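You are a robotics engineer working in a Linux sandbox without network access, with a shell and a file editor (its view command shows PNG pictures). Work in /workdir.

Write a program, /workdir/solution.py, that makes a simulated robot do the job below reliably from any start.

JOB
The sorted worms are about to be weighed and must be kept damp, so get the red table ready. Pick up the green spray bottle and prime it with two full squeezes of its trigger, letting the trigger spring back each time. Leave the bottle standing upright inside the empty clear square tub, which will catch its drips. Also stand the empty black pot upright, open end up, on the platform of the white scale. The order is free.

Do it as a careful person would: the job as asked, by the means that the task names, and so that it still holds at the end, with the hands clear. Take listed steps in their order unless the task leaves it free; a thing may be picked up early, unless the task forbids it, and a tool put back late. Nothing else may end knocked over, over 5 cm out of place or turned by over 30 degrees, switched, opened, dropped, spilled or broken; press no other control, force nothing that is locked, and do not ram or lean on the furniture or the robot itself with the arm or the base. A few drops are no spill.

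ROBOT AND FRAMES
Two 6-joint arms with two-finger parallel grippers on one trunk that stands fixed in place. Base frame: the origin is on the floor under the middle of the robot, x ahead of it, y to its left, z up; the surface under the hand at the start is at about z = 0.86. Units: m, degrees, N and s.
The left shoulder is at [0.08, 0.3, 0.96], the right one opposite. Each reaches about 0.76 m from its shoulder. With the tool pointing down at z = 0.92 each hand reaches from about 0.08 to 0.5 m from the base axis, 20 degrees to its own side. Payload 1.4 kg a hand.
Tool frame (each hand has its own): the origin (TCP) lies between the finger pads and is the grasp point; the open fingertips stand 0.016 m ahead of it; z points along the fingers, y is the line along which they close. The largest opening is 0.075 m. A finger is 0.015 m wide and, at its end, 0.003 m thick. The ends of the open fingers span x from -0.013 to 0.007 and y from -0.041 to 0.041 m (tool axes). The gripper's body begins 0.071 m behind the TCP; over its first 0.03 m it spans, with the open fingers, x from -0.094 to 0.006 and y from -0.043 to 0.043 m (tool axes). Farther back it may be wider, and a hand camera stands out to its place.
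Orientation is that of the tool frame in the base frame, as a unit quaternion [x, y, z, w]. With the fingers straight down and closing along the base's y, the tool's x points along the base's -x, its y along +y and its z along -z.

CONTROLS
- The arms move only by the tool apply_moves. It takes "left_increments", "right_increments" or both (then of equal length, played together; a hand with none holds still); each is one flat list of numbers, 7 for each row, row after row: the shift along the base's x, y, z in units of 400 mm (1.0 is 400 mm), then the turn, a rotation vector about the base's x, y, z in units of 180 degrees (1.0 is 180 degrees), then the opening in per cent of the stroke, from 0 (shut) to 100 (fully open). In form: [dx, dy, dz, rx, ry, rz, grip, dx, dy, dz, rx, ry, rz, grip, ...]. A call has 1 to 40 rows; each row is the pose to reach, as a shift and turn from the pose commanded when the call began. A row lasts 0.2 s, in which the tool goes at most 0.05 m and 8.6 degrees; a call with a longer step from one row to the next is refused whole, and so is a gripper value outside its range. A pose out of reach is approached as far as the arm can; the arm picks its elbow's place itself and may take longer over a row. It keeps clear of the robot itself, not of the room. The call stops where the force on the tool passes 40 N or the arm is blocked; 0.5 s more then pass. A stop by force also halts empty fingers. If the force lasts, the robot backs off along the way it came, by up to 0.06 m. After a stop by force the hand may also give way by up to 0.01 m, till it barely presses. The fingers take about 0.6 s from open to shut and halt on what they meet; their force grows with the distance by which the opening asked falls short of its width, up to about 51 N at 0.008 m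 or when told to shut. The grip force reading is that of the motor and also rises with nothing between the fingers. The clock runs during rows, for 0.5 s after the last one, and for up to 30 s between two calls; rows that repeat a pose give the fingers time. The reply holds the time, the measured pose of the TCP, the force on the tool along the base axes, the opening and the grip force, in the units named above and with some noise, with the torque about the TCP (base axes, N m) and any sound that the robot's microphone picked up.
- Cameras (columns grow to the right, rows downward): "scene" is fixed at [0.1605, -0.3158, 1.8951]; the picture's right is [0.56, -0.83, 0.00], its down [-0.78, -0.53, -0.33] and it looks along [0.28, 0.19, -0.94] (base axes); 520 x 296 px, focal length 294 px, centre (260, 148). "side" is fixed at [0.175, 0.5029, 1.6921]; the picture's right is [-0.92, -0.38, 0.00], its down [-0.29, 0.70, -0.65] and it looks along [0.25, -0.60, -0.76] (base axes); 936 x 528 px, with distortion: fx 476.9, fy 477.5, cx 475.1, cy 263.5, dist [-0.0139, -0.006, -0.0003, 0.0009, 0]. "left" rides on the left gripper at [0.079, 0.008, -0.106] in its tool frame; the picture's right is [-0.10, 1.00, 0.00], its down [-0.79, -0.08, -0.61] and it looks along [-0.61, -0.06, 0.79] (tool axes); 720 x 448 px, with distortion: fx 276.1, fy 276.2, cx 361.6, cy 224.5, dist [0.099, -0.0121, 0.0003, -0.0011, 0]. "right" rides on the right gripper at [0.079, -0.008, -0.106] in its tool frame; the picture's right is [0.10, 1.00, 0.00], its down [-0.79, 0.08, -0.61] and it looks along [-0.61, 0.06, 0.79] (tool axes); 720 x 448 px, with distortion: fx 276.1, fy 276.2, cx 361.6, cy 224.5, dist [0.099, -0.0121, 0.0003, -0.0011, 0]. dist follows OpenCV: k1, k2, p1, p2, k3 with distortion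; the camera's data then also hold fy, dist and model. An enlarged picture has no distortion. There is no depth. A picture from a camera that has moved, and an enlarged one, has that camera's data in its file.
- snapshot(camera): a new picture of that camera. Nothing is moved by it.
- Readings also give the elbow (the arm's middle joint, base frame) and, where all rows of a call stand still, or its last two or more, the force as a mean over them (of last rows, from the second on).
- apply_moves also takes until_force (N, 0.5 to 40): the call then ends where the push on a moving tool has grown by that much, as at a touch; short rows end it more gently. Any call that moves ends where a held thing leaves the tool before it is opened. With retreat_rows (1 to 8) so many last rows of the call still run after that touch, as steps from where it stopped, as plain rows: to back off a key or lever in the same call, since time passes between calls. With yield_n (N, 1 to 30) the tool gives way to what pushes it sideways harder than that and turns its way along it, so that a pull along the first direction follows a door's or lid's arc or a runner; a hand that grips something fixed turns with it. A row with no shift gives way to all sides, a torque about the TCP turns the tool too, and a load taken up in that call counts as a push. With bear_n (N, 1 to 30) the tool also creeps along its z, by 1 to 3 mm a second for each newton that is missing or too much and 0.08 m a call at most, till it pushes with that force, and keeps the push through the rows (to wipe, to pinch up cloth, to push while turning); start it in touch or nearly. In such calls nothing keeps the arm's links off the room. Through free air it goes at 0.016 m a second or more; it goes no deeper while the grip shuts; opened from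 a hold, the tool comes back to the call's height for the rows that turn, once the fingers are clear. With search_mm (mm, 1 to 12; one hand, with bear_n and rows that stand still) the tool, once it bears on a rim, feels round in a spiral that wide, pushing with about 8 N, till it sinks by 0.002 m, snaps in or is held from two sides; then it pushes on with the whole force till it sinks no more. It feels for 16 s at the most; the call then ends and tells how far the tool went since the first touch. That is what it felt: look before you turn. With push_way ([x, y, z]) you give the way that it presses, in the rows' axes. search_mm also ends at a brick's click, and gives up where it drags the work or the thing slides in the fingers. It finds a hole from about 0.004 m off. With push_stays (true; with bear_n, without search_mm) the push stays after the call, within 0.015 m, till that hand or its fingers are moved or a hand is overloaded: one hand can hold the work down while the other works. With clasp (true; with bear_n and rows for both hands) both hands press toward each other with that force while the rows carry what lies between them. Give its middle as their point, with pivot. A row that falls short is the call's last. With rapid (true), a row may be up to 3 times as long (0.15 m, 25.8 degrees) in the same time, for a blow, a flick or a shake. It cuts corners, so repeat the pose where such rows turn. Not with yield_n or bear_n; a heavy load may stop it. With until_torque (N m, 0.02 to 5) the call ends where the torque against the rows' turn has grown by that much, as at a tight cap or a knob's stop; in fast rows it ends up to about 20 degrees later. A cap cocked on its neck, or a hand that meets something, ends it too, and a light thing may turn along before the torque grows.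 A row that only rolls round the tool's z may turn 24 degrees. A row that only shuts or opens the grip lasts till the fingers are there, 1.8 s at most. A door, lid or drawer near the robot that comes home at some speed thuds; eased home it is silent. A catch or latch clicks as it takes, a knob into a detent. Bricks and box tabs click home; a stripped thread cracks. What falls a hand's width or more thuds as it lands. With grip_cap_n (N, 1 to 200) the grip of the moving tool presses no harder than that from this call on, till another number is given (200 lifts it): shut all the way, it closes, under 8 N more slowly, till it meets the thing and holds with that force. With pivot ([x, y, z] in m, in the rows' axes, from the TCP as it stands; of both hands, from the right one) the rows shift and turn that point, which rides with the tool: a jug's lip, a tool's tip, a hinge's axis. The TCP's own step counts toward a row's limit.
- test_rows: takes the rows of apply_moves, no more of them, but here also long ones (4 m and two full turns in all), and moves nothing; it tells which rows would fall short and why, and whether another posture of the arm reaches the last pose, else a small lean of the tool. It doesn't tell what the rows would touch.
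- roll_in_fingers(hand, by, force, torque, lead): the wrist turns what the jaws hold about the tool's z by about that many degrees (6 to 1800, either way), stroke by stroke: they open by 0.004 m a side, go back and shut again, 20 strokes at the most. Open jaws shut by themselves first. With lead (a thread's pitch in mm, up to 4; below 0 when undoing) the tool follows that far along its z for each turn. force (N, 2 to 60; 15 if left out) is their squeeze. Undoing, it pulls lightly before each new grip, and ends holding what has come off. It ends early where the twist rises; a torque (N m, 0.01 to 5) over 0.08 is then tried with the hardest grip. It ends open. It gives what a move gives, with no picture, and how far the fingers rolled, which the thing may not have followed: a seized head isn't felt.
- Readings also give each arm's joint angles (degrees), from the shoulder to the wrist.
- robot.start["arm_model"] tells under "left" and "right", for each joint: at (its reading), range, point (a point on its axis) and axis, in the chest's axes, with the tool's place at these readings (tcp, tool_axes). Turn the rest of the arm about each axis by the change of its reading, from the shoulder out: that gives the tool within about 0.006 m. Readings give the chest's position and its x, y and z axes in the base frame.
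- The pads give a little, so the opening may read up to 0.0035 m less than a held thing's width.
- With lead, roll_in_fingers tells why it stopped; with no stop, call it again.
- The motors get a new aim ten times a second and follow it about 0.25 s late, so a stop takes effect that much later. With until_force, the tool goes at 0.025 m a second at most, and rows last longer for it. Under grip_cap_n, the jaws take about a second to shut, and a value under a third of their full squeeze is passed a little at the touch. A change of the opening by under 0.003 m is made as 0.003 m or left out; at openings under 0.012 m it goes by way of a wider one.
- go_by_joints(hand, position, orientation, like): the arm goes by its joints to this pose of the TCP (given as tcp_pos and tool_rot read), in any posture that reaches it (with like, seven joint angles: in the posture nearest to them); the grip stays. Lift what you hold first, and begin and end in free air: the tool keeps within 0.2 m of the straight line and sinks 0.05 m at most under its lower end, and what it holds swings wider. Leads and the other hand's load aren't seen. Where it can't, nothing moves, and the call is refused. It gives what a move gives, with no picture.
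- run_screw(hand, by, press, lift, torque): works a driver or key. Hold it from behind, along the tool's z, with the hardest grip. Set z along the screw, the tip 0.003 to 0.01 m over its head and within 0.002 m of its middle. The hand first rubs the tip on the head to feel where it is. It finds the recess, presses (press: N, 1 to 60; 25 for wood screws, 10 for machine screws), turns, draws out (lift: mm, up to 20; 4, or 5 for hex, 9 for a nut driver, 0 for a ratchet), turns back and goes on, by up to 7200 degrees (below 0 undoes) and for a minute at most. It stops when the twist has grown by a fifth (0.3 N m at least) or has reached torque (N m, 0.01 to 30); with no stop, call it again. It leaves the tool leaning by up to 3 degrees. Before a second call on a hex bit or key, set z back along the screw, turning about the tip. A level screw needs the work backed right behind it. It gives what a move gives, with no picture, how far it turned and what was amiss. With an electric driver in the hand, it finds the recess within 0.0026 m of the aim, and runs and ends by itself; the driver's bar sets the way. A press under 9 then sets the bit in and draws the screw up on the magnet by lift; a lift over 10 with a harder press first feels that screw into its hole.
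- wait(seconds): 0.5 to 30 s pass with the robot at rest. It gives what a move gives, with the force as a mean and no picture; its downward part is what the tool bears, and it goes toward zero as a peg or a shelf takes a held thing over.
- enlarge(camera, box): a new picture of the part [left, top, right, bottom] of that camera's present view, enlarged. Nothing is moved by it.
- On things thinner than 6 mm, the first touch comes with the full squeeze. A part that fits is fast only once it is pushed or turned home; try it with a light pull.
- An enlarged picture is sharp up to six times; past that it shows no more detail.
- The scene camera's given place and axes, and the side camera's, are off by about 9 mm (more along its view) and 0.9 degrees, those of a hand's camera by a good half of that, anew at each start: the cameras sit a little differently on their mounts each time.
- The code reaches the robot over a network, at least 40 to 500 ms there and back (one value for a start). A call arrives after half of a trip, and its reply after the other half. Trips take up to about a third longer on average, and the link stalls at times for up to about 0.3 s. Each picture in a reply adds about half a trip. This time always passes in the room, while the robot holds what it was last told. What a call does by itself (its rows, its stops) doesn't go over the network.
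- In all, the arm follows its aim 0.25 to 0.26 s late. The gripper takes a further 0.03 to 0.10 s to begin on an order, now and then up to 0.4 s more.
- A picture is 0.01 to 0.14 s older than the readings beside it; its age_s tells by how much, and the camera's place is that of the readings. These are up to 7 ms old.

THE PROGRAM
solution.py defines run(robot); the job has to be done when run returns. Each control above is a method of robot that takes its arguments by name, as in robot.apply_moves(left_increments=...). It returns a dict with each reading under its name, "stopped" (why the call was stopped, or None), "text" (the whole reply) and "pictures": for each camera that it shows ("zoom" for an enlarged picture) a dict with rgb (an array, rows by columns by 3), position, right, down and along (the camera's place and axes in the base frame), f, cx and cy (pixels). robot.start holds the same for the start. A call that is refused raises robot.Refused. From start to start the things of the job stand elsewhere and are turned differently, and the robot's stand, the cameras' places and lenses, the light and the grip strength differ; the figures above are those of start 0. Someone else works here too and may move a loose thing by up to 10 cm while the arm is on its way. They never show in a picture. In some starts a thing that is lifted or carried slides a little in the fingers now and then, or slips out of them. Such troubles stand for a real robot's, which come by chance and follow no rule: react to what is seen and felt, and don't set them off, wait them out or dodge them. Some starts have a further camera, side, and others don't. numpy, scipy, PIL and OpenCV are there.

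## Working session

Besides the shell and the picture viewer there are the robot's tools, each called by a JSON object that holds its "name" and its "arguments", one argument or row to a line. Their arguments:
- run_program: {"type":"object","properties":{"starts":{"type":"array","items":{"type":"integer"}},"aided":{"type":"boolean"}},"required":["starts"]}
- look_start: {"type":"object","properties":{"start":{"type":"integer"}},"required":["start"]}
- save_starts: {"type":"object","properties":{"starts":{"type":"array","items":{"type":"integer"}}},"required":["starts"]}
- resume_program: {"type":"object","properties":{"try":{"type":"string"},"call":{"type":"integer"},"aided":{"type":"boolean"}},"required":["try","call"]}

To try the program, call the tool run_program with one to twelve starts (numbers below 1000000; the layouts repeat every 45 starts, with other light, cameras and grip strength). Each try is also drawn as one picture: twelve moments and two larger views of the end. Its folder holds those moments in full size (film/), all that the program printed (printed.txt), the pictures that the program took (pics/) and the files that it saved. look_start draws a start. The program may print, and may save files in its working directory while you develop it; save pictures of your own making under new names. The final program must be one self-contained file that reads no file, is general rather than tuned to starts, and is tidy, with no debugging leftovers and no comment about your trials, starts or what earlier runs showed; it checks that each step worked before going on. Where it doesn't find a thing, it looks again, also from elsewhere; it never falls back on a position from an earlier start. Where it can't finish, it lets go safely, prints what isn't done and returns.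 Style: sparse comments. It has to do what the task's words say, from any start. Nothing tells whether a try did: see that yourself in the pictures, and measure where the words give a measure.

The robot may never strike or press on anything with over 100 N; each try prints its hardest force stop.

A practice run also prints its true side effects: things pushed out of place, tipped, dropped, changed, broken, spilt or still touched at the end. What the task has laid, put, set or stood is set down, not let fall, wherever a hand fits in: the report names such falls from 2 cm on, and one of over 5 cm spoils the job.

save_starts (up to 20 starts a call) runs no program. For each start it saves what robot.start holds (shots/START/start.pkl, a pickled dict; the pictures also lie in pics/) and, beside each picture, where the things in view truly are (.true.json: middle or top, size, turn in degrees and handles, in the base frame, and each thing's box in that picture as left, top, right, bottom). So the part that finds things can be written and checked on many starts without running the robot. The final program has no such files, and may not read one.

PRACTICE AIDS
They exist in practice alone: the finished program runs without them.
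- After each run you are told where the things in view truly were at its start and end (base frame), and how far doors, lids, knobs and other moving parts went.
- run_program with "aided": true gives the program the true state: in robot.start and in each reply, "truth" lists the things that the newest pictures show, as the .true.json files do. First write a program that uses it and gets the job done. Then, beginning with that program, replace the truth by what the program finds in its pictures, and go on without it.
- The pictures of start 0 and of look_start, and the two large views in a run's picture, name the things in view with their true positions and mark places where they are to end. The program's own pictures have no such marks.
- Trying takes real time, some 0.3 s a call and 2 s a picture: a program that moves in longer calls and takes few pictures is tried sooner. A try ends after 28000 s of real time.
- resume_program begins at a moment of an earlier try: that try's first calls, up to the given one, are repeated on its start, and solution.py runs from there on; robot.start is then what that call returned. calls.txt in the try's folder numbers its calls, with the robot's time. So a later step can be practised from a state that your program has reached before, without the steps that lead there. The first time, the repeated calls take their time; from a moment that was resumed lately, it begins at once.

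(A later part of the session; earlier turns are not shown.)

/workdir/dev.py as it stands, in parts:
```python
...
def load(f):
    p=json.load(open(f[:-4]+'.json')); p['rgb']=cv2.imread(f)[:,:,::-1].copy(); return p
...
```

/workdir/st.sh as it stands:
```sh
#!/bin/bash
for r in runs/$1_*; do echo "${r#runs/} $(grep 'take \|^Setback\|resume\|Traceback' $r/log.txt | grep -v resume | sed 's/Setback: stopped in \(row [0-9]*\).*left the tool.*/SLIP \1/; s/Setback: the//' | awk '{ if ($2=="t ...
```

{"name": "run_program", "arguments": {
  "starts": [141,134,46,14,149,150,151,152,153,155,156,157]
}}

```text
start 141: the program ran to its end; ended at 439 s after 276 calls; force stops 0; side effects: none; picture: runs/048_start141/film.png
truly, at the start (base frame, m): water mister middle [0.653, -0.07, 0.972], turned -39.0 degrees; water mister trigger middle [0.63, -0.05, 1.04], turned to -0.0 degrees (shut 0.0, open 20.0); weigh tub top [0.512, -0.291, 0.864], turned 109.0 degrees; black pot middle [0.443, 0.186, 0.936], turned 96.0 degrees; scale platform top [0.778, 0.149, 0.889], turned -99.0 degrees; clear weighing tub middle [0.512, -0.291, 0.899], turned 109.0 degrees; scale power key middle [0.699, 0.243, 0.882], slid to -0.0 (shut 0.0, open 0.002); tare key middle [0.674, 0.083, 0.882], slid to -0.0 (shut 0.0, open 0.002)
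truly, at the end (base frame, m): water mister middle [0.525, -0.287, 0.976], turned -137.0 degrees; water mister trigger middle [0.547, -0.266, 1.044], turned to -0.0 degrees (shut 0.0, open 20.0); black pot middle [0.765, 0.154, 0.966], turned 31.0 degrees
truly, parts that move: water mister trigger turns from 0 (shut) to 20 (open) degrees: -0 at the start, -0 to 20 on the way, -0 at the end; scale power key slides from 0 (shut) to 2 (open) mm: -0 at the start, -0 to -0 on the way, -0 at the end; tare key slides from 0 (shut) to 2 (open) mm: -0 at the start, -0 to -0 on the way, -0 at the end; small lamp turns from -30 (shut) to 30 (open) degrees: 0 at the start, 0 to 0 on the way, 0 at the end
The job is done.

start 134: the program ran to its end; ended at 397 s after 202 calls; force stops 0; side effects: none; picture: runs/048_start134/film.png
truly, at the start (base frame, m): water mister middle [0.671, -0.084, 0.972], turned 109.0 degrees; water mister trigger middle [0.681, -0.113, 1.04], turned to -0.0 degrees (shut 0.0, open 20.0); weigh tub top [0.481, -0.261, 0.864], turned 132.0 degrees; black pot middle [0.451, 0.362, 0.936], turned 146.0 degrees; scale platform top [0.772, 0.118, 0.889], turned 155.0 degrees; clear weighing tub middle [0.481, -0.261, 0.899], turned 132.0 degrees; tare key middle [0.737, 0.236, 0.882], slid to -0.0 (shut 0.0, open 0.002); scale middle [0.782, 0.139, 0.875], turned 155.0 degrees
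truly, at the end (base frame, m): water mister middle [0.469, -0.257, 0.976], turned -142.0 degrees; water mister trigger middle [0.493, -0.238, 1.044], turned to -0.0 degrees (shut 0.0, open 20.0); weigh tub top [0.482, -0.261, 0.864], turned 132.0 degrees; black pot middle [0.748, 0.122, 0.966], turned 102.0 degrees; scale platform top [0.772, 0.118, 0.889], turned 155.0 degrees
truly, parts that move: water mister trigger turns from 0 (shut) to 20 (open) degrees: -0 at the start, -0 to 20 on the way, -0 at the end; tare key slides from 0 (shut) to 2 (open) mm: -0 at the start, -0 to -0 on the way, -0 at the end; scale power key slides from 0 (shut) to 2 (open) mm: -0 at the start, -0 to -0 on the way, -0 at the end; small lamp turns from -30 (shut) to 30 (open) degrees: 0 at the start, 0 to 0 on the way, 0 at the end
The job is done.

start 46: the program ran to its end; ended at 319 s after 188 calls; force stops 0; side effects: none; picture: runs/048_start46/film.png
truly, at the start (base frame, m): water mister middle [0.824, -0.174, 0.972], turned -100.0 degrees; water mister trigger middle [0.83, -0.143, 1.04], turned to -0.0 degrees (shut 0.0, open 20.0); weigh tub top [0.535, -0.436, 0.864], turned 11.0 degrees; black pot middle [0.481, 0.341, 0.936], turned -45.0 degrees; scale platform top [0.713, 0.089, 0.889], turned 105.0 degrees; clear weighing tub middle [0.535, -0.436, 0.899], turned 11.0 degrees
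truly, at the end (base frame, m): water mister middle [0.555, -0.424, 0.976], turned -150.0 degrees; water mister trigger middle [0.582, -0.408, 1.044], turned to -0.0 degrees (shut 0.0, open 20.0); weigh tub top [0.535, -0.436, 0.864], turned 11.0 degrees; black pot middle [0.71, 0.094, 0.966], turned -85.0 degrees; scale platform top [0.713, 0.089, 0.889], turned 105.0 degrees
truly, parts that move: water mister trigger turns from 0 (shut) to 20 (open) degrees: -0 at the start, -0 to 20 on the way, -0 at the end; scale power key slides from 0 (shut) to 2 (open) mm: -0 at the start, -0 to -0 on the way, -0 at the end; tare key slides from 0 (shut) to 2 (open) mm: -0 at the start, -0 to -0 on the way, -0 at the end; small lamp turns from -30 (shut) to 30 (open) degrees: 0 at the start, 0 to 0 on the way, 0 at the end; small lamp knob turns from 0 (shut) to 90 (open) degrees: 90 at the start, 90 to 90 on the way, 90 at the end
The job is done.

start 14: the program ran to its end; ended at 239 s after 154 calls; force stops 0; side effects: none; picture: runs/048_start14/film.png
truly, at the start (base frame, m): water mister middle [0.64, -0.11, 0.972], turned 169.0 degrees; water mister trigger middle [0.67, -0.115, 1.04], turned to -0.0 degrees (shut 0.0, open 20.0); weigh tub top [0.44, -0.305, 0.864], turned 71.0 degrees; black pot middle [0.341, 0.209, 0.936], turned 2.0 degrees; scale platform top [0.643, 0.096, 0.889], turned -22.0 degrees; clear weighing tub middle [0.44, -0.305, 0.899], turned 71.0 degrees; scale middle [0.634, 0.073, 0.875], turned -22.0 degrees; tare key middle [0.683, -0.021, 0.882], slid to -0.0 (shut 0.0, open 0.002)
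truly, at the end (base frame, m): water mister middle [0.461, -0.301, 0.976], turned -149.0 degrees; water mister trigger middle [0.488, -0.285, 1.044], turned to -0.0 degrees (shut 0.0, open 20.0); weigh tub top [0.441, -0.304, 0.864], turned 71.0 degrees; black pot middle [0.666, 0.089, 0.966], turned -43.0 degrees; scale platform top [0.643, 0.096, 0.889], turned -22.0 degrees
truly, parts that move: water mister trigger turns from 0 (shut) to 20 (open) degrees: -0 at the start, -0 to 20 on the way, -0 at the end; tare key slides from 0 (shut) to 2 (open) mm: -0 at the start, -0 to -0 on the way, -0 at the end; small lamp turns from -30 (shut) to 30 (open) degrees: 0 at the start, 0 to 0 on the way, 0 at the end; scale power key slides from 0 (shut) to 2 (open) mm: -0 at the start, -0 to -0 on the way, -0 at the end; small lamp knob turns from 0 (shut) to 90 (open) degrees: 90 at the start, 90 to 90 on the way, 90 at the end
The job is done.

start 149: the program ran to its end; ended at 218 s after 149 calls; force stops 0; side effects: none; picture: runs/048_start149/film.png
truly, at the start (base frame, m): water mister middle [0.64, -0.11, 0.972], turned 169.0 degrees; water mister trigger middle [0.67, -0.115, 1.04], turned to -0.0 degrees (shut 0.0, open 20.0); weigh tub top [0.432, -0.303, 0.864], turned 69.0 degrees; black pot middle [0.337, 0.209, 0.936], turned 6.0 degrees; scale platform top [0.643, 0.096, 0.889], turned -22.0 degrees; clear weighing tub middle [0.432, -0.303, 0.899], turned 69.0 degrees; scale power key middle [0.533, 0.041, 0.882], slid to -0.0 (shut 0.0, open 0.002); scale middle [0.634, 0.073, 0.875], turned -22.0 degrees; tare key middle [0.683, -0.021, 0.882], slid to -0.0 (shut 0.0, open 0.002)
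truly, at the end (base frame, m): water mister middle [0.446, -0.295, 0.976], turned -149.0 degrees; water mister trigger middle [0.473, -0.279, 1.044], turned to -0.0 degrees (shut 0.0, open 20.0); weigh tub top [0.433, -0.303, 0.864], turned 69.0 degrees; black pot middle [0.644, 0.092, 0.966], turned -32.0 degrees
truly, parts that move: water mister trigger turns from 0 (shut) to 20 (open) degrees: -0 at the start, -0 to 20 on the way, -0 at the end; scale power key slides from 0 (shut) to 2 (open) mm: -0 at the start, -0 to -0 on the way, -0 at the end; tare key slides from 0 (shut) to 2 (open) mm: -0 at the start, -0 to -0 on the way, -0 at the end; small lamp turns from -30 (shut) to 30 (open) degrees: 0 at the start, 0 to 0 on the way, 0 at the end; small lamp knob turns from 0 (shut) to 90 (open) degrees: 90 at the start, 90 to 90 on the way, 90 at the end
The job is done.

start 150: the program ran to its end; ended at 427 s after 255 calls; force stops 0; side effects: none; picture: runs/048_start150/film.png
truly, at the start (base frame, m): water mister middle [0.696, -0.17, 0.972], turned -67.0 degrees; water mister trigger middle [0.684, -0.142, 1.04], turned to -0.0 degrees (shut 0.0, open 20.0); weigh tub top [0.534, -0.274, 0.864], turned -92.0 degrees; black pot middle [0.484, 0.312, 0.936], turned 21.0 degrees; scale platform top [0.571, 0.023, 0.889], turned 0.0 degrees; clear weighing tub middle [0.534, -0.274, 0.899], turned -92.0 degrees; scale power key middle [0.49, -0.069, 0.882], slid to -0.0 (shut 0.0, open 0.002); scale middle [0.571, 0.0, 0.875], turned 0.0 degrees; tare key middle [0.652, -0.069, 0.882], slid to -0.0 (shut 0.0, open 0.002)
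truly, at the end (base frame, m): water mister middle [0.548, -0.292, 0.976], turned -129.0 degrees; water mister trigger middle [0.567, -0.268, 1.044], turned to -0.0 degrees (shut 0.0, open 20.0); weigh tub top [0.54, -0.287, 0.864], turned -91.0 degrees; black pot middle [0.583, 0.02, 0.966], turned -22.0 degrees
truly, parts that move: water mister trigger turns from 0 (shut) to 20 (open) degrees: -0 at the start, -0 to 20 on the way, -0 at the end; scale power key slides from 0 (shut) to 2 (open) mm: -0 at the start, -0 to -0 on the way, -0 at the end; tare key slides from 0 (shut) to 2 (open) mm: -0 at the start, -0 to -0 on the way, -0 at the end; small lamp turns from -30 (shut) to 30 (open) degrees: 0 at the start, 0 to 0 on the way, 0 at the end
The job is done.

start 151: the program ran to its end; ended at 290 s after 190 calls; force stops 0; side effects: none; picture: runs/048_start151/film.png
truly, at the start (base frame, m): water mister middle [0.733, -0.164, 0.972], turned 90.0 degrees; water mister trigger middle [0.733, -0.195, 1.04], turned to -0.0 degrees (shut 0.0, open 20.0); weigh tub top [0.453, -0.46, 0.864], turned -82.0 degrees; black pot middle [0.466, 0.294, 0.936], turned 150.0 degrees; scale platform top [0.499, -0.039, 0.889], turned -77.0 degrees; tare key middle [0.427, -0.139, 0.882], slid to -0.0 (shut 0.0, open 0.002); clear weighing tub middle [0.453, -0.46, 0.899], turned -82.0 degrees; scale power key middle [0.391, 0.019, 0.882], slid to -0.0 (shut 0.0, open 0.002); scale middle [0.476, -0.045, 0.875], turned -77.0 degrees
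truly, at the end (base frame, m): water mister middle [0.463, -0.438, 0.976], turned -164.0 degrees; water mister trigger middle [0.492, -0.43, 1.044], turned to -0.0 degrees (shut 0.0, open 20.0); weigh tub top [0.453, -0.46, 0.864], turned -82.0 degrees; black pot middle [0.504, -0.041, 0.966], turned 77.0 degrees; scale platform top [0.499, -0.039, 0.889], turned -77.0 degrees; clear weighing tub middle [0.453, -0.46, 0.899], turned -82.0 degrees
truly, parts that move: water mister trigger turns from 0 (shut) to 20 (open) degrees: -0 at the start, -0 to 20 on the way, -0 at the end; tare key slides from 0 (shut) to 2 (open) mm: -0 at the start, -0 to -0 on the way, -0 at the end; scale power key slides from 0 (shut) to 2 (open) mm: -0 at the start, -0 to -0 on the way, -0 at the end; small lamp turns from -30 (shut) to 30 (open) degrees: 0 at the start, 0 to 0 on the way, 0 at the end; small lamp knob turns from 0 (shut) to 90 (open) degrees: 90 at the start, 90 to 90 on the way, 90 at the end
The job is done.

start 152: the program ran to its end; ended at 332 s after 207 calls; force stops 0; side effects: none; picture: runs/048_start152/film.png
truly, at the start (base frame, m): water mister middle [0.738, -0.252, 0.972], turned -55.0 degrees; water mister trigger middle [0.721, -0.227, 1.04], turned to -0.0 degrees (shut 0.0, open 20.0); weigh tub top [0.492, -0.448, 0.864], turned 81.0 degrees; black pot middle [0.386, 0.142, 0.936], turned 88.0 degrees; scale platform top [0.428, -0.129, 0.889], turned 93.0 degrees; scale middle [0.451, -0.127, 0.875], turned 93.0 degrees; clear weighing tub middle [0.492, -0.448, 0.899], turned 81.0 degrees; scale power key middle [0.524, -0.205, 0.882], slid to -0.0 (shut 0.0, open 0.002); tare key middle [0.516, -0.043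, 0.882], slid to -0.0 (shut 0.0, open 0.002)
truly, at the end (base frame, m): water mister middle [0.515, -0.458, 0.976], turned -170.0 degrees; water mister trigger middle [0.545, -0.453, 1.044], turned to -0.0 degrees (shut 0.0, open 20.0); weigh tub top [0.492, -0.448, 0.864], turned 81.0 degrees; black pot middle [0.414, -0.136, 0.966], turned 10.0 degrees; scale platform top [0.428, -0.129, 0.889], turned 93.0 degrees
truly, parts that move: water mister trigger turns from 0 (shut) to 20 (open) degrees: -0 at the start, -0 to 20 on the way, -0 at the end; scale power key slides from 0 (shut) to 2 (open) mm: -0 at the start, -0 to -0 on the way, -0 at the end; tare key slides from 0 (shut) to 2 (open) mm: -0 at the start, -0 to -0 on the way, -0 at the end; small lamp turns from -30 (shut) to 30 (open) degrees: 0 at the start, 0 to 0 on the way, 0 at the end; small lamp knob turns from 0 (shut) to 90 (open) degrees: 90 at the start, 90 to 90 on the way, 90 at the end
The job is done.

start 153: the program ran to its end; ended at 442 s after 307 calls; force stops 0; side effects: none; picture: runs/048_start153/film.png
truly, at the start (base frame, m): water mister middle [0.754, -0.033, 0.972], turned -80.0 degrees; water mister trigger middle [0.749, -0.002, 1.04], turned to -0.0 degrees (shut 0.0, open 20.0); weigh tub top [0.475, -0.341, 0.864], turned 18.0 degrees; black pot middle [0.421, 0.427, 0.936], turned -19.0 degrees; scale platform top [0.685, 0.231, 0.889], turned -50.0 degrees; clear weighing tub middle [0.475, -0.341, 0.899], turned 18.0 degrees; scale power key middle [0.562, 0.234, 0.882], slid to -0.0 (shut 0.0, open 0.002); scale middle [0.666, 0.216, 0.875], turned -50.0 degrees; tare key middle [0.666, 0.11, 0.882], slid to -0.0 (shut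 0.0, open 0.002)
truly, at the end (base frame, m): water mister middle [0.483, -0.323, 0.976], turned -137.0 degrees; water mister trigger middle [0.506, -0.303, 1.044], turned to -0.0 degrees (shut 0.0, open 20.0); weigh tub top [0.475, -0.341, 0.864], turned 18.0 degrees; black pot middle [0.69, 0.23, 0.966], turned -48.0 degrees; scale platform top [0.685, 0.231, 0.889], turned -50.0 degrees
truly, parts that move: water mister trigger turns from 0 (shut) to 20 (open) degrees: -0 at the start, -0 to 20 on the way, -0 at the end; scale power key slides from 0 (shut) to 2 (open) mm: -0 at the start, -0 to -0 on the way, -0 at the end; tare key slides from 0 (shut) to 2 (open) mm: -0 at the start, -0 to -0 on the way, -0 at the end; small lamp turns from -30 (shut) to 30 (open) degrees: 0 at the start, 0 to 0 on the way, 0 at the end
The job is done.

start 155: the program ran to its end; ended at 240 s after 142 calls; force stops 0; side effects: none; picture: runs/048_start155/film.png
truly, at the start (base frame, m): water mister middle [0.667, -0.117, 0.972], turned -106.0 degrees; water mister trigger middle [0.676, -0.087, 1.04], turned to -0.0 degrees (shut 0.0, open 20.0); weigh tub top [0.489, -0.319, 0.864], turned -32.0 degrees; black pot middle [0.432, 0.336, 0.936], turned -125.0 degrees; scale platform top [0.662, 0.137, 0.889], turned 94.0 degrees; clear weighing tub middle [0.489, -0.319, 0.899], turned -32.0 degrees; scale middle [0.685, 0.139, 0.875], turned 94.0 degrees
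truly, at the end (base frame, m): water mister middle [0.496, -0.323, 0.976], turned -150.0 degrees; water mister trigger middle [0.522, -0.308, 1.044], turned to -0.0 degrees (shut 0.0, open 20.0); black pot middle [0.669, 0.132, 0.966], turned -165.0 degrees; scale platform top [0.662, 0.137, 0.889], turned 94.0 degrees
truly, parts that move: water mister trigger turns from 0 (shut) to 20 (open) degrees: -0 at the start, -0 to 20 on the way, -0 at the end; small lamp turns from -30 (shut) to 30 (open) degrees: 0 at the start, 0 to 0 on the way, 0 at the end; scale power key slides from 0 (shut) to 2 (open) mm: -0 at the start, -0 to -0 on the way, -0 at the end; tare key slides from 0 (shut) to 2 (open) mm: -0 at the start, -0 to -0 on the way, -0 at the end; small lamp knob turns from 0 (shut) to 90 (open) degrees: 90 at the start, 90 to 90 on the way, 90 at the end
The job is done.

start 156: the program ran to its end; ended at 224 s after 140 calls; force stops 0; side effects: none; picture: runs/048_start156/film.png
truly, at the start (base frame, m): water mister middle [0.707, -0.218, 0.972], turned 166.0 degrees; water mister trigger middle [0.737, -0.226, 1.04], turned to -0.0 degrees (shut 0.0, open 20.0); weigh tub top [0.417, -0.291, 0.864], turned 114.0 degrees; black pot middle [0.487, 0.231, 0.936], turned -143.0 degrees; scale platform top [0.677, -0.027, 0.889], turned -11.0 degrees; clear weighing tub middle [0.417, -0.291, 0.899], turned 114.0 degrees
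truly, at the end (base frame, m): water mister middle [0.434, -0.284, 0.976], turned -151.0 degrees; water mister trigger middle [0.461, -0.269, 1.044], turned to -0.0 degrees (shut 0.0, open 20.0); black pot middle [0.68, -0.026, 0.966], turned -174.0 degrees; scale platform top [0.677, -0.027, 0.889], turned -11.0 degrees
truly, parts that move: water mister trigger turns from 0 (shut) to 20 (open) degrees: -0 at the start, -0 to 20 on the way, -0 at the end; scale power key slides from 0 (shut) to 2 (open) mm: -0 at the start, -0 to -0 on the way, -0 at the end; tare key slides from 0 (shut) to 2 (open) mm: -0 at the start, -0 to -0 on the way, -0 at the end; small lamp turns from -30 (shut) to 30 (open) degrees: 0 at the start, 0 to 0 on the way, 0 at the end
The job is done.

start 157: the program ran to its end; ended at 250 s after 140 calls; force stops 0; side effects: none; picture: runs/048_start157/film.png
truly, at the start (base frame, m): water mister middle [0.693, -0.067, 0.972], turned 177.0 degrees; water mister trigger middle [0.724, -0.069, 1.04], turned to -0.0 degrees (shut 0.0, open 20.0); weigh tub top [0.492, -0.166, 0.864], turned 87.0 degrees; black pot middle [0.385, 0.201, 0.936], turned -113.0 degrees; scale platform top [0.628, 0.187, 0.889], turned 49.0 degrees; scale middle [0.646, 0.171, 0.875], turned 49.0 degrees; clear weighing tub middle [0.492, -0.166, 0.899], turned 87.0 degrees; tare key middle [0.751, 0.188, 0.882], slid to -0.0 (shut 0.0, open 0.002); scale power key middle [0.644, 0.065, 0.882], slid to -0.0 (shut 0.0, open 0.002); sponge middle [0.9, 0.14, 0.876]; bait cup lid middle [0.93, 0.3, 0.933], turned -90.0 degrees; small lamp plug middle [0.85, 0.546, 1.017], turned 0.0 degrees
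truly, at the end (base frame, m): water mister middle [0.504, -0.147, 0.976], turned -129.0 degrees; water mister trigger middle [0.523, -0.123, 1.044], turned to -0.0 degrees (shut 0.0, open 20.0); weigh tub top [0.493, -0.166, 0.864], turned 87.0 degrees; black pot middle [0.638, 0.189, 0.966], turned -139.0 degrees
truly, parts that move: water mister trigger turns from 0 (shut) to 20 (open) degrees: -0 at the start, -0 to 20 on the way, -0 at the end; tare key slides from 0 (shut) to 2 (open) mm: -0 at the start, -0 to -0 on the way, -0 at the end; scale power key slides from 0 (shut) to 2 (open) mm: -0 at the start, -0 to -0 on the way, -0 at the end; small lamp turns from -30 (shut) to 30 (open) degrees: 0 at the start, 0 to 0 on the way, 0 at the end; small lamp knob turns from 0 (shut) to 90 (open) degrees: 90 at the start, 90 to 90 on the way, 90 at the end
The job is done.
```

```bash
cd /workdir && cp -r src src_048 && ./st.sh 048; for d in runs/048_*; do echo $d; grep -hE "Setback|OUT OF REACH|STOPPED" $d/log.txt | cut -c1-150; done; grep -vE "^   #|TEXT stops" runs/048_start150/log.txt | cut -c1-190 | sed -n 1,90p
```

```text
048_start134 lb14,a10 rb20,a0 lp14,a0  | The job is done.
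048_start14 rb20,a0 lp14,a0  | The job is done.
048_start141 lb20,a-180 rb20,a0 lp14,a-15 [SLIP row 6] lp14,a0 [Setback: no place in reach for the pot] lp14,a0  | The job is done.
048_start149 rb20,a0 lp14,a0  | The job is done.
048_start150 rb14,a-40 [ right arm did not follow] rb14,a-130 rb14,a-80 rb20,a0 lp14,a0  | The job is done.
048_start151 rb14,a100 rb20,a0 lp14,a0  | The job is done.
048_start152 rb14,a-100 rb20,a0 lp14,a0  | The job is done.
048_start153 rb14,a-70 rb20,a0 [Setback: stopped in row 9 (right hand): the arm was blocked;] rb20,a0 [SLIP row 2] rb20,a0 lp14,a0  | The job is done.
048_start155 rb20,a0 lp14,a0  | The job is done.
048_start156 rb20,a0 rp14,a15  | The job is done.
048_start157 rb20,a0 lp14,a0  | The job is done.
048_start46 rb14,a-70 rb20,a0 lp14,a0  | The job is done.
runs/048_start134
runs/048_start14
runs/048_start141
  STOPPED stopped in row 6 (left hand): the held thing left the tool; the commanded pose is now the measured one
Setback: stopped in row 6 (left hand): the held thing left the tool; the commanded pose is now the measured one
Setback: no place in reach for the pot
runs/048_start149
runs/048_start150
Setback: the right arm did not follow
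runs/048_start151
runs/048_start152
runs/048_start153
  STOPPED stopped in row 9 (right hand): the arm was blocked; the commanded pose is now the measured one
Setback: stopped in row 9 (right hand): the arm was blocked; the commanded pose is now the measured one
  STOPPED stopped in row 2 (left hand): the held thing left the tool; the commanded pose is now the measured one
Setback: stopped in row 2 (left hand): the held thing left the tool; the commanded pose is now the measured one
runs/048_start155
runs/048_start156
runs/048_start157
runs/048_start46
18s parked left [-0.9 -2.5  2.7]
18s calibrate left 0.9111 [-5.6  5.3 -6.8]
26s parked right [ 1.1 -0.4  0.2]
26s calibrate right 0.921 [ 3.9 -2.5 -2.3]
26s observe {bottle:(0.698,-0.191,0.860 y113 t0) pot:(0.482,0.311,0.863 y1 t0) scale:(0.572,-0.008,0.868 y0 t0) tub:(0.531,-0.283,0.863 y-2 t0)} {bottle:2 pot:2 scale:2 tub:2}
52s align scene bottle 0.6631 [-13.4  10.4   0. ]
52s align side bottle 0.5464 [5.3 4.2 0. ]
52s observe {bottle:(0.698,-0.184,0.860 y114 t0) pot:(0.481,0.316,0.861 y1 t0) scale:(0.570,-0.003,0.864 y0 t0) tub:(0.530,-0.279,0.862 y-2 t0)} {}
52s take bottle right z0.142 a-40 p-3
71s resume left [-0.2 -1.1  0.6]
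71s resume right [ 3.7 -2.9 -3. ]
Setback: the right arm did not follow
82s parked right [ 0.2  0.8 -0.3]
82s observe {bottle:(0.699,-0.185,0.860 y113 t0) pot:(0.481,0.317,0.861 y2 t0) scale:(0.570,-0.003,0.864 y0 t0) tub:(0.536,-0.293,0.862 y-1 t0)} {bottle:2 pot:2 scale:2 tub:2}
100s align scene bottle 0.6455 [-13.3  10.2   0. ]
100s align side bottle 0.5329 [5.9 3.2 0. ]
100s observe {bottle:(0.699,-0.184,0.860 y114 t0) pot:(0.481,0.316,0.861 y2 t0) scale:(0.570,-0.004,0.864 y0 t0) tub:(0.536,-0.293,0.862 y-1 t0)} {}
100s take bottle right z0.143 a-130 p-0
125s grasp error [0.1 1.2 2.1] [-0.6  1.3 -4.5]
127s shut 0.0307
127s load 0.0307 [-3.8  3.3 -0. ] [ 0.5 -0.2 -1.2]
127s align scene bottle 0.5258 [-1.7 13.1  0. ]
127s steady scene scale [0.89, 0.46, 0.43]
127s steady scene tub [0.94, 0.49, 0.48]
127s align side bottle 0.4776 [18.1  7.5  0. ]
127s steady side scale [0.78, 0.37]
127s observe {bottle:(0.712,-0.180,0.860 y109 t1) pot:(0.493,0.320,0.861 y2 t0) scale:(0.582,-0.000,0.864 y0 t0) tub:(0.547,-0.291,0.861 y-1 t0)} {scale:2 tub:1}
145s load 0.0304 [ 0.2 -1.2 -0.1] [-0.5 -0.6 -3.4]
154s lower -6 [-0.9 -0.2  6.8] [ 1.  -0.9  0.2]
155s lower -14 [-0.4  0.2  6.7] [ 1.7 -1.5  0. ]
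158s let go [-0.2 -1.2  0.1]
169s parked right [-2.   3.2 -4.3]
169s observe {bottle:(0.463,0.155,0.861 y123 t0) pot:(0.481,0.316,0.861 y3 t0) scale:(0.570,-0.004,0.863 y0 t0) tub:(0.537,-0.292,0.862 y-1 t0)} {bottle:2 pot:2 scale:2 tub:2}
183s align scene bottle 0.7287 [-8.4  4.7  0. ]
183s align side bottle 0.4667 [14.4  1.   0. ]
183s observe {bottle:(0.471,0.151,0.860 y141 t0) pot:(0.486,0.311,0.861 y3 t0) scale:(0.575,-0.009,0.863 y0 t0) tub:(0.542,-0.298,0.862 y-1 t0)} {}
183s take bottle right z0.143 a-80 p-0
200s grasp error [ 0.9 -3.3  2.6] [ 0.3 -0.3 -0.8]
206s grasp error [-0.4  0.3  1.7] [-0.1 -0.2  0.3]
208s shut 0.0293
208s load 0.0293 [-2.3 -0.6  0.5] [ 1.4 -1.5  7.5]
208s align scene bottle 0.6248 [-0.   7.9  0. ]
208s steady scene scale [0.89, 0.43, 0.41]
208s steady scene tub [0.86, 0.42, 0.39]
208s align side bottle 0.4851 [21.   2.8  0. ]
208s steady side scale [0.76, 0.35, 0.33]
208s steady side tub [0.85, 0.37, 0.37]
208s observe {bottle:(0.479,0.154,0.861 y132 t2) pot:(0.495,0.314,0.861 y3 t0) scale:(0.584,-0.006,0.863 y0 t0) tub:(0.550,-0.294,0.862 y-1 t0)} {scale:2 tub:2}
219s load 0.0283 [ 0.5  0.2 -1.9] [-0.1  8.  -5.1]
226s lower -6 [-2.2 -0.3  3.8] [-0.1 -0.3 -0.3]
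227s lower -14 [-2.2 -0.6  3.4] [ 0.3 -0.7 -0.4]
230s let go [-0.5  0.2  1.1]
241s parked right [-0.7  3.8 -4.7]
241s observe {bottle:(0.457,0.157,0.860 y83 t0) pot:(0.481,0.316,0.861 y1 t0) scale:(0.570,-0.004,0.863 y0 t0) tub:(0.536,-0.293,0.862 y-1 t0)} {bottle:2 pot:2 scale:2 tub:2}
253s align scene bottle 0.7494 [-11.8 -14.6  -0. ]
253s align side bottle 0.52 [  8.7 -20.9   0. ]
253s observe {bottle:(0.459,0.132,0.860 y83 t0) pot:(0.483,0.291,0.861 y1 t0) scale:(0.572,-0.029,0.863 y0 t0) tub:(0.538,-0.318,0.862 y-1 t0)} {}
253s take bottle right z0.205 a0 p15
265s grasp error [ 2.6  0.5 -0.5] [-0.   0.2  0.1]
268s shut 0.0238
268s load 0.0238 [-0.8  0.8  0.1] [ 0.4  0.9 -0.5]
268s align scene bottle 0.5486 [-10.6   2.6   0. ]
268s steady scene scale [0.74, 0.55, 0.52]
268s steady scene tub [0.86, 0.48, 0.43]
268s align side bottle 0.3716 [ 9.3 -4.5  0. ]
268s steady side scale [0.77, 0.43, 0.37]
268s steady side tub [0.86, 0.37, 0.37]
268s observe {bottle:(0.460,0.149,0.860 y84 t1) pot:(0.484,0.308,0.861 y1 t0) scale:(0.573,-0.012,0.863 y0 t0) tub:(0.539,-0.301,0.862 y-1 t0)} {scale:2 tub:2}
275s load 0.0238 [-0.8  0.5  0.7] [ 1.2 -0.5  0.8]
278s load 0.0238 [ 1.5 -0.  -0.9] [-1.5  0.   0.1]
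292s grasp error [-0.4 -1.5 -0.4] [-0.4  1.2  0.8]
  TEXT heard: click
294s squeezed 0.0465 True
296s grasp error [0.1 1.7 5.5] [ 3.   0.3 -0.2]
299s grasp error [-0.6  1.7 -0.5] [ 0.3 -0.4  0.1]
  TEXT heard: click
301s squeezed 0.0486 True
304s let go [1.1 1.1 0.8]
312s parked left [-0.9 -0.7 -4.2]
312s load 0.0238 [-1.3  0.   0.7] [ 5.   0.1 -0.3]
312s align scene bottle 0.5386 [-6.6  5.2  0. ]
312s steady scene tub [0.88, 0.5, 0.43]
312s align side bottle 0.4379 [11.2 -4.8  0. ]
312s steady side tub [0.86, 0.37, 0.37]
312s observe {bottle:(0.468,0.168,0.900 y89 t6) pot:(0.488,0.310,0.861 y1 t0) scale:(0.576,-0.010,0.863 y0 t0) tub:(0.543,-0.299,0.862 y-1 t0)} {tub:2}
322s load 0.0238 [-1.8  0.3  0.2] [-0.  -0.9  0.5]
329s load 0.0238 [-0.1 -0.3  0.2] [ 0.4 -0.  -0.4]
329s low 0.0009947
335s lower -6 [-0.4  0.7  1.6] [ 0.3 -1.   0.3]
337s lower -14 [-0.9  1.9  0.9] [ 0.5 -1.6  0.8]
```

View /workdir/runs/048_start150/film.png

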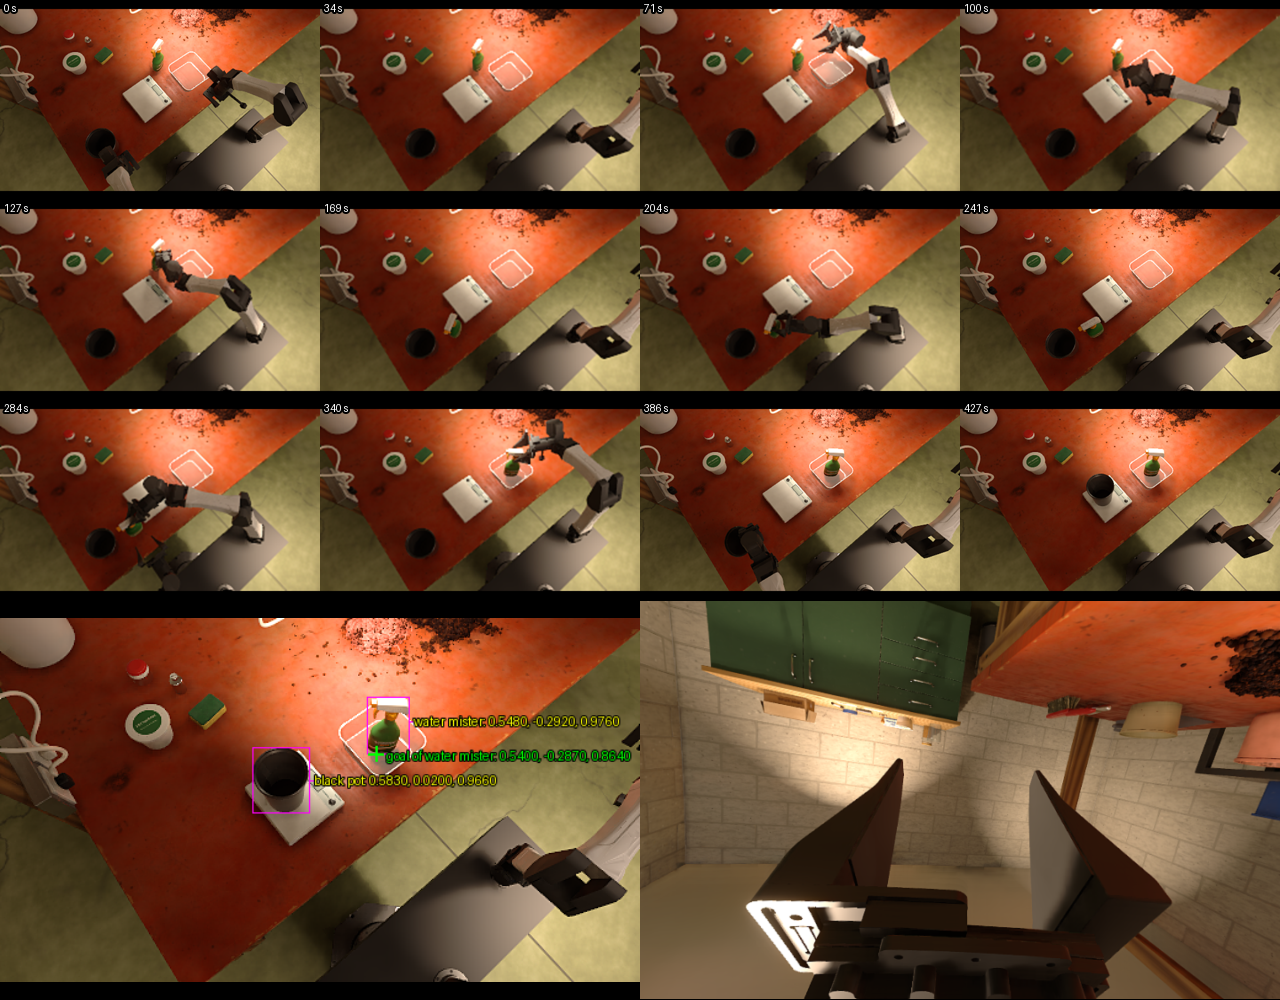

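```bash
cd /workdir && cat > mvs.py <<'E'
import pickle,numpy as np,sys
np.set_printoptions(precision=1,suppress=True,linewidth=220)
M=pickle.load(open(f'runs/{sys.argv[1]}/moves.pkl','rb'))
for m in M:
    if float(sys.argv[2])<=m['t']<=float(sys.argv[3]):
        print(f"{m['t']:.0f}",m['hand'][0],'n',m['n'],'aim',m['aim'],'read',m['read'],'p',np.round(m['pose'][:3,3],3).tolist(),'g',np.round(m['goal'][:3,3],3).tolist(),'F',m['force'],'o',m['opening'])
E
python3 mvs.py 048_start150 45 82; echo; grep -vE "TEXT stops|   #.*(scene|side)" runs/048_start153/log.txt | cut -c1-170 | sed -n 18,95p
```

```text
52 r n 23 aim [ 27.5  20.   65.   50.7 -34.8  30.3] read [ 27.4  19.1  66.   50.2 -34.5  30.2] p [0.528, -0.143, 1.045] g [0.53, -0.142, 1.043] F [-7.7 -5.8 -4.9] o 0.075
71 r n 29 aim [-13.5  87.3   9.2 -71.8  83.5  67.7] read [-13.9  79.9  12.4 -64.1  81.6  64.2] p [0.66, -0.273, 1.04] g [0.673, -0.273, 0.985] F [ 9.5  3.9 13.6] o 0.075

74s shut 0.0284
   #16 track bottle 0.35 (0.749,-0.029,0.888 y103 t5) d[0.1 1.  0.3]
74s load 0.0284 [ 0.5 -0.5  0.2] [ 0.2  0.2 -0.4]
74s align scene bottle 0.6582 [-14.2   4.3   0. ]
74s steady scene scale [0.94, 0.43, 0.39]
74s steady scene tub [0.78, 0.45, 0.4]
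74s align side bottle 0.6296 [-36.2   8.5   0. ]
74s steady side scale [0.89, 0.36]
74s steady side tub [0.72, 0.42, 0.38]
74s observe {bottle:(0.742,-0.040,0.860 y103 t1) pot:(0.411,0.431,0.860 y-10 t0) scale:(0.653,0.218,0.862 y-51 t0) tub:(0.457,-0.335,0.860 y17 t0)} {scale:2 tub:2}
   #23 track bottle 0.31 (0.701,-0.063,0.886 y41 t4) d[ 0.2 -0.   1.4]
88s load 0.0284 [ 0.4 -1.2  1.5] [ 0.3  0.3 -0.2]
92s lower -6 [-0.3 -2.3 -4.4] [-0.2  0.4 -0.6]
93s lower -14 [-1.2 -3.6 -5.6] [ 0.3 -0.7 -1.1]
94s lower -22 [-1.5 -4.8 -6.7] [ 0.7 -1.2 -1.2]
97s let go [-0.6 -2.6  0.2]
108s parked right [ 0.3  1.7 -4.1]
108s observe {bottle:(0.707,-0.083,0.860 y39 t0) pot:(0.429,0.432,0.860 y-11 t0) scale:(0.670,0.219,0.862 y-51 t0) tub:(0.475,-0.336,0.860 y17 t0)} {bottle:2 pot:2 scale:
   #32 track bottle 0.58 (0.722,-0.081,0.887 y35 t5) d[14.4  2.3 26.7]
118s align scene bottle 0.7203 [ 2.5 -2.1  0. ]
118s align side bottle 0.6706 [-17.8   1.9   0. ]
118s observe {bottle:(0.707,-0.089,0.860 y35 t0) pot:(0.429,0.425,0.860 y-11 t0) scale:(0.670,0.212,0.862 y-51 t0) tub:(0.474,-0.342,0.860 y17 t0)} {}
118s take bottle right z0.205 a0 p15
   #35 track bottle 0.58 (0.713,-0.063,0.892 y37 t7) d[-8.6 17.8  4.9]
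   #36 track bottle 0.54 (0.711,-0.058,0.887 y38 t8) d[-1.8  4.6 -4.3]
131s grasp error [-2.7  1.1 -4.3] [ 0.6 -0.4  1.2]
   #37 track bottle 0.51 (0.711,-0.061,0.889 y38 t7) d[-0.2 -3.2  1.1]
135s grasp error [ 0.9 -2.7  2.1] [-0.1 -0.1 -0.6]
   #38 track bottle 0.52 (0.713,-0.062,0.888 y38 t8) d[ 2.2 -0.7 -0.8]
137s grasp error [ 0.2 -0.8 -2.1] [-0.1 -1.   0.2]
139s shut 0.0238
   #39 track bottle 0.50 (0.713,-0.062,0.888 y38 t8) d[0.6 2.2 0.6]
139s load 0.0238 [0.5 1.2 0.4] [ 0.3 -0.3  0.3]
139s align scene bottle 0.5864 [-8.9  2.9  0. ]
139s steady scene scale [0.93, 0.43, 0.41]
139s steady scene tub [0.73]
139s align side bottle 0.5932 [-28.7   6.8   0. ]
139s steady side scale [0.89, 0.44, 0.37]
139s steady side tub [0.88, 0.55, 0.43]
139s observe {bottle:(0.695,-0.084,0.860 y38 t0) pot:(0.417,0.430,0.860 y-11 t0) scale:(0.659,0.217,0.862 y-51 t0) tub:(0.463,-0.337,0.860 y17 t0)} {scale:2 tub:2}
   #46 track bottle 0.49 (0.645,-0.100,0.882 y59 t6) d[-6.3 -8.4 -3.4]
146s load 0.0238 [-1.2 -0.3 -2.3] [-2.1  1.7  0. ]
  STOPPED stopped in row 9 (right hand): the arm was blocked; the commanded pose is now the measured one
  TEXT stopped in row 9 (right hand): the arm was blocked; the commanded pose is now the measured one
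150s resume left [-0.7 -0.  -1.6]
150s resume right [  0.9  -2.5 -51.4]
Setback: stopped in row 9 (right hand): the arm was blocked; the commanded pose is now the measured one
158s lower -6 [ 2.5 -0.  -6.2] [-0.1 -0.5 -0.3]
159s lower -14 [ 1.6  0.3 -6.5] [-0.  -0.7 -0.1]
161s lower -22 [ 1.1  0.1 -6.9] [ 0.2 -1.5  0.1]
164s let go [-0.4  0.5  0.6]
173s parked right [ 2.1  0.  -3.6]
173s observe {bottle:(0.638,-0.117,0.860 y58 t0) pot:(0.429,0.428,0.860 y-9 t0) scale:(0.670,0.215,0.862 y-51 t0) tub:(0.475,-0.339,0.860 y17 t0)} {bottle:2 pot:2 scale:2
   #55 track bottle 0.57 (0.649,-0.123,0.873 y54 t3) d[11.2 -6.4 13.2]
182s align scene bottle 0.7058 [ 4.  -7.9  0. ]
182s align side bottle 0.6739 [-14.8  -2.8   0. ]
182s observe {bottle:(0.639,-0.125,0.860 y54 t0) pot:(0.431,0.419,0.860 y-9 t0) scale:(0.672,0.206,0.862 y-51 t0) tub:(0.476,-0.347,0.860 y17 t0)} {}
182s take bottle right z0.205 a0 p15
   #58 track bottle 0.57 (0.637,-0.111,0.880 y56 t3) d[-11.7  12.3   6.7]
   #59 track bottle 0.53 (0.634,-0.103,0.879 y57 t4) d[-3.1  7.9 -1. ]
194s grasp error [-1.1  4.1 -2.2] [0.9 0.7 0.6]
   #60 track bottle 0.54 (0.634,-0.102,0.879 y57 t4) d[-0.1  0.8  0.4]
197s grasp error [-0.8  0.5 -0.5] [-0.1  0.2 -0.1]
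199s shut 0.0238
   #61 track bottle 0.47 (0.640,-0.097,0.880 y58 t6) d[6.2 4.1 0.1]
199s load 0.0238 [-1.  -0.6 -0.4] [ 1.4 -1.8  0.7]
199s align scene bottle 0.546 [-2.3 10.2  0. ]
199s steady scene scale [0.93, 0.43, 0.39]
199s steady scene tub [0.8, 0.35, 0.34]
199s align side bottle 0.593 [-20.8  15.5   0. ]
199s steady side scale [0.87, 0.47, 0.32]
199s steady side tub [0.88, 0.44, 0.44]
199s observe {bottle:(0.634,-0.107,0.860 y58 t2) pot:(0.424,0.438,0.860 y-9 t0) scale:(0.666,0.225,0.862 y-51 t0) tub:(0.470,-0.329,0.860 y17 t0)} {scale:2 tub:2}
   #68 track bottle 0.49 (0.642,-0.095,0.883 y59 t5) d[-0.1  3.2  0.5]
205s load 0.0238 [-0.4 -0.3  0.3] [ 1.1  0.  -0.3]
   #69 track bottle 0.48 (0.646,-0.104,0.925 y58 t4) d[-2.4 -3.1 -0.9]
208s load 0.0238 [-0.1 -0.3 -0.6] [-0.8  0.8 -0.5]
   #70 track bottle 0.58 (0.639,-0.121,0.894 y62 t4) d[  4.1 -14.4   5. ]
```

```bash
cd /workdir && grep -vE "TEXT stops|   #.*(scene|side)|steady" runs/048_start141/log.txt | cut -c1-170 | awk '/take pot/{p=1} p' | head -70
```

```text
239s take pot left z0.146 a-15 p16
   #70 track pot 0.83 (0.446,0.165,0.878 y0 t5) d[-3.4  2.2  7.4]
   #71 track pot 0.55 (0.437,0.170,0.876 y3 t4) d[-9.   4.4 -1.5]
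254s grasp error [-1.5  2.4 -2.7] [1.1 2.3 2.6]
   #72 track pot 0.56 (0.436,0.169,0.876 y2 t3) d[-0.6 -1.3 -0.7]
257s grasp error [-0.9 -1.4 -0.9] [ 0.2  0.8 -0.7]
260s shut 0.0084
   #73 track pot 0.51 (0.441,0.173,0.878 y-0 t3) d[7.4 4.2 4.3]
260s load 0.0084 [1.4 4.4 4.1] [ 0.  -1.6 -2.1]
  STOPPED stopped in row 6 (left hand): the held thing left the tool; the commanded pose is now the measured one
  TEXT stopped in row 6 (left hand): the held thing left the tool; the commanded pose is now the measured one
263s resume right [1.1 0.  0.1]
263s resume left [ 0.1  0.4 -0.3]
Setback: stopped in row 6 (left hand): the held thing left the tool; the commanded pose is now the measured one
266s let go [ 0.1  0.4 -0.4]
274s parked left [ 0.5  1.  -3.6]
274s observe {bottle:(0.523,-0.302,0.864 y43 t0) pot:(0.439,0.161,0.860 y-1 t0) scale:(0.756,0.148,0.862 y-98 t0) tub:(0.517,-0.300,0.860 y19 t0)} {bottle:2 pot:2 scale:2
274s fallen [np.float64(0.4281252744030381)] [np.float64(0.5601859114631176), np.float64(0.6627791110863333)]
   #86 track pot 0.67 (0.480,0.223,0.866 y-5 t5) d[41.8 61.4  5.8]
290s align scene pot 0.5422 [  5.8 -13.3   0. ]
290s align side pot 0.6584 [-10.1 -28.5   0. ]
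290s observe {bottle:(0.520,-0.308,0.864 y43 t0) pot:(0.474,0.235,0.860 y-5 t0) scale:(0.754,0.141,0.862 y-98 t0) tub:(0.515,-0.307,0.860 y19 t0)} {}
290s take pot left z0.146 a0 p16
   #89 track pot 0.81 (0.485,0.231,0.878 y-5 t5) d[ 4.9  8.  12. ]
   #90 track pot 0.53 (0.473,0.232,0.876 y-2 t4) d[-11.8   1.4  -1.6]
306s grasp error [-1.9  0.9  0.9] [-0.1  2.8  2.8]
309s shut 0.0092
   #91 track pot 0.50 (0.474,0.231,0.877 y-4 t5) d[-1.1 -0.7 -0.5]
309s load 0.0092 [0.3 2.7 0.9] [-1.3  1.4 -2.4]
   #92 track pot 0.65 (0.525,0.206,0.910 y-12 t21) d[ 52.2 -27.3   3. ]
312s load 0.0065 [3.5 3.8 1.6] [-10.1 -16.3  -8.5]
312s align scene pot 0.4888 [34.7  2.2  0. ]
312s align side pot 0.5521 [18.8 -0.8  0. ]
312s observe {bottle:(0.550,-0.288,0.864 y43 t0) pot:(0.529,0.212,0.893 y-12 t18) scale:(0.783,0.162,0.862 y-98 t0) tub:(0.544,-0.286,0.860 y19 t0)} {scale:2}
   #97 track pot 0.67 (0.790,0.145,0.963 y-45 t10) d[ 1.1 -1.2  0.2]
320s load 0.0065 [0.3 2.1 0.9] [-1.   0.2 -0.1]
320s align scene pot 0.3911 [ 54.9 -10.5   0. ]
320s align side pot 0.4108 [39.   1.7 -0. ]
320s observe {bottle:(0.570,-0.294,0.864 y43 t0) pot:(0.798,0.153,0.947 y-45 t11) scale:(0.803,0.155,0.862 y-98 t0) tub:(0.564,-0.293,0.860 y19 t0)} {scale:2}
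Setback: no place in reach for the pot
334s lower -6 [ 6.7 -1.5 12.4] [-1.2 -3.2 -0.1]
337s let go [0.6 0.4 1. ]
345s parked left [ 3.5  1.7 -2.9]
345s observe {bottle:(0.525,-0.305,0.864 y43 t0) pot:(0.559,0.150,0.860 y-3 t0) scale:(0.755,0.145,0.862 y-98 t0) tub:(0.516,-0.303,0.860 y19 t0)} {bottle:1 pot:2 scale:2
   #113 track pot 0.61 (0.573,0.150,0.879 y-3 t3) d[13.7 -0.7 18.4]
363s align scene pot 0.4827 [12.7 -7.3  0. ]
363s align side pot 0.7065 [ -2.2 -20.4   0. ]
363s observe {bottle:(0.532,-0.301,0.864 y43 t0) pot:(0.565,0.154,0.860 y-3 t0) scale:(0.761,0.147,0.863 y-98 t0) tub:(0.521,-0.300,0.860 y19 t0)} {}
363s take pot left z0.146 a0 p16
   #116 track pot 0.81 (0.565,0.139,0.877 y-2 t5) d[ -8.3 -11.2  -1.9]
   #117 track pot 0.48 (0.558,0.143,0.876 y-1 t5) d[-6.4  4.5 -0.7]
376s grasp error [-1.1  4.5 -1. ] [0.3 2.  0.4]
   #118 track pot 0.53 (0.556,0.143,0.876 y-2 t4) d[-2.2 -0.3 -0.2]
382s grasp error [-0.6 -0.1  1.5] [-0.2  0.8 -0.6]
385s shut 0.0088
   #119 track pot 0.55 (0.550,0.124,0.864 y10 t12) d[ -8.  -18.9 -14.6]
385s load 0.0088 [-4.7  1.2 -9.6] [-6.8 -1.6 11.3]
   #120 track pot 0.60 (0.542,0.113,0.888 y11 t15) d[-8.8 -9.4 -4. ]
388s load 0.0088 [ 0.2  2.2 -2.2] [-3.8  2.9  0.8]
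388s align scene pot 0.4681 [-35.1 -21.9   0. ]
388s align side pot 0.3603 [-41.7 -62.1   0. ]
388s observe {bottle:(0.484,-0.316,0.864 y43 t0) pot:(0.538,0.121,0.871 y10 t10) scale:(0.716,0.127,0.861 y-98 t0) tub:(0.478,-0.321,0.860 y19 t0)} {scale:2}
   #125 track pot 0.58 (0.732,0.106,0.955 y-14 t7) d[-3.3 -2.  -1.7]
396s load 0.0088 [ 0.7  0.6 -0.3] [-0.9  1.4  0.5]
396s align scene pot 0.4376 [-27.7  -3.3   0. ]
396s align side pot 0.3358 [-50.7 -40.1   0. ]
396s observe {bottle:(0.491,-0.297,0.864 y43 t0) pot:(0.735,0.117,0.939 y-14 t5) scale:(0.719,0.146,0.861 y-98 t0) tub:(0.481,-0.302,0.860 y19 t0)} {scale:2}
   #130 track pot 0.59 (0.733,0.133,0.927 y-16 t4) d[1.7 0.5 0.5]
410s load 0.0088 [-0.3 -0.2  0.1] [ 0.2 -0.6 -0.4]
410s low 0.0002231
```

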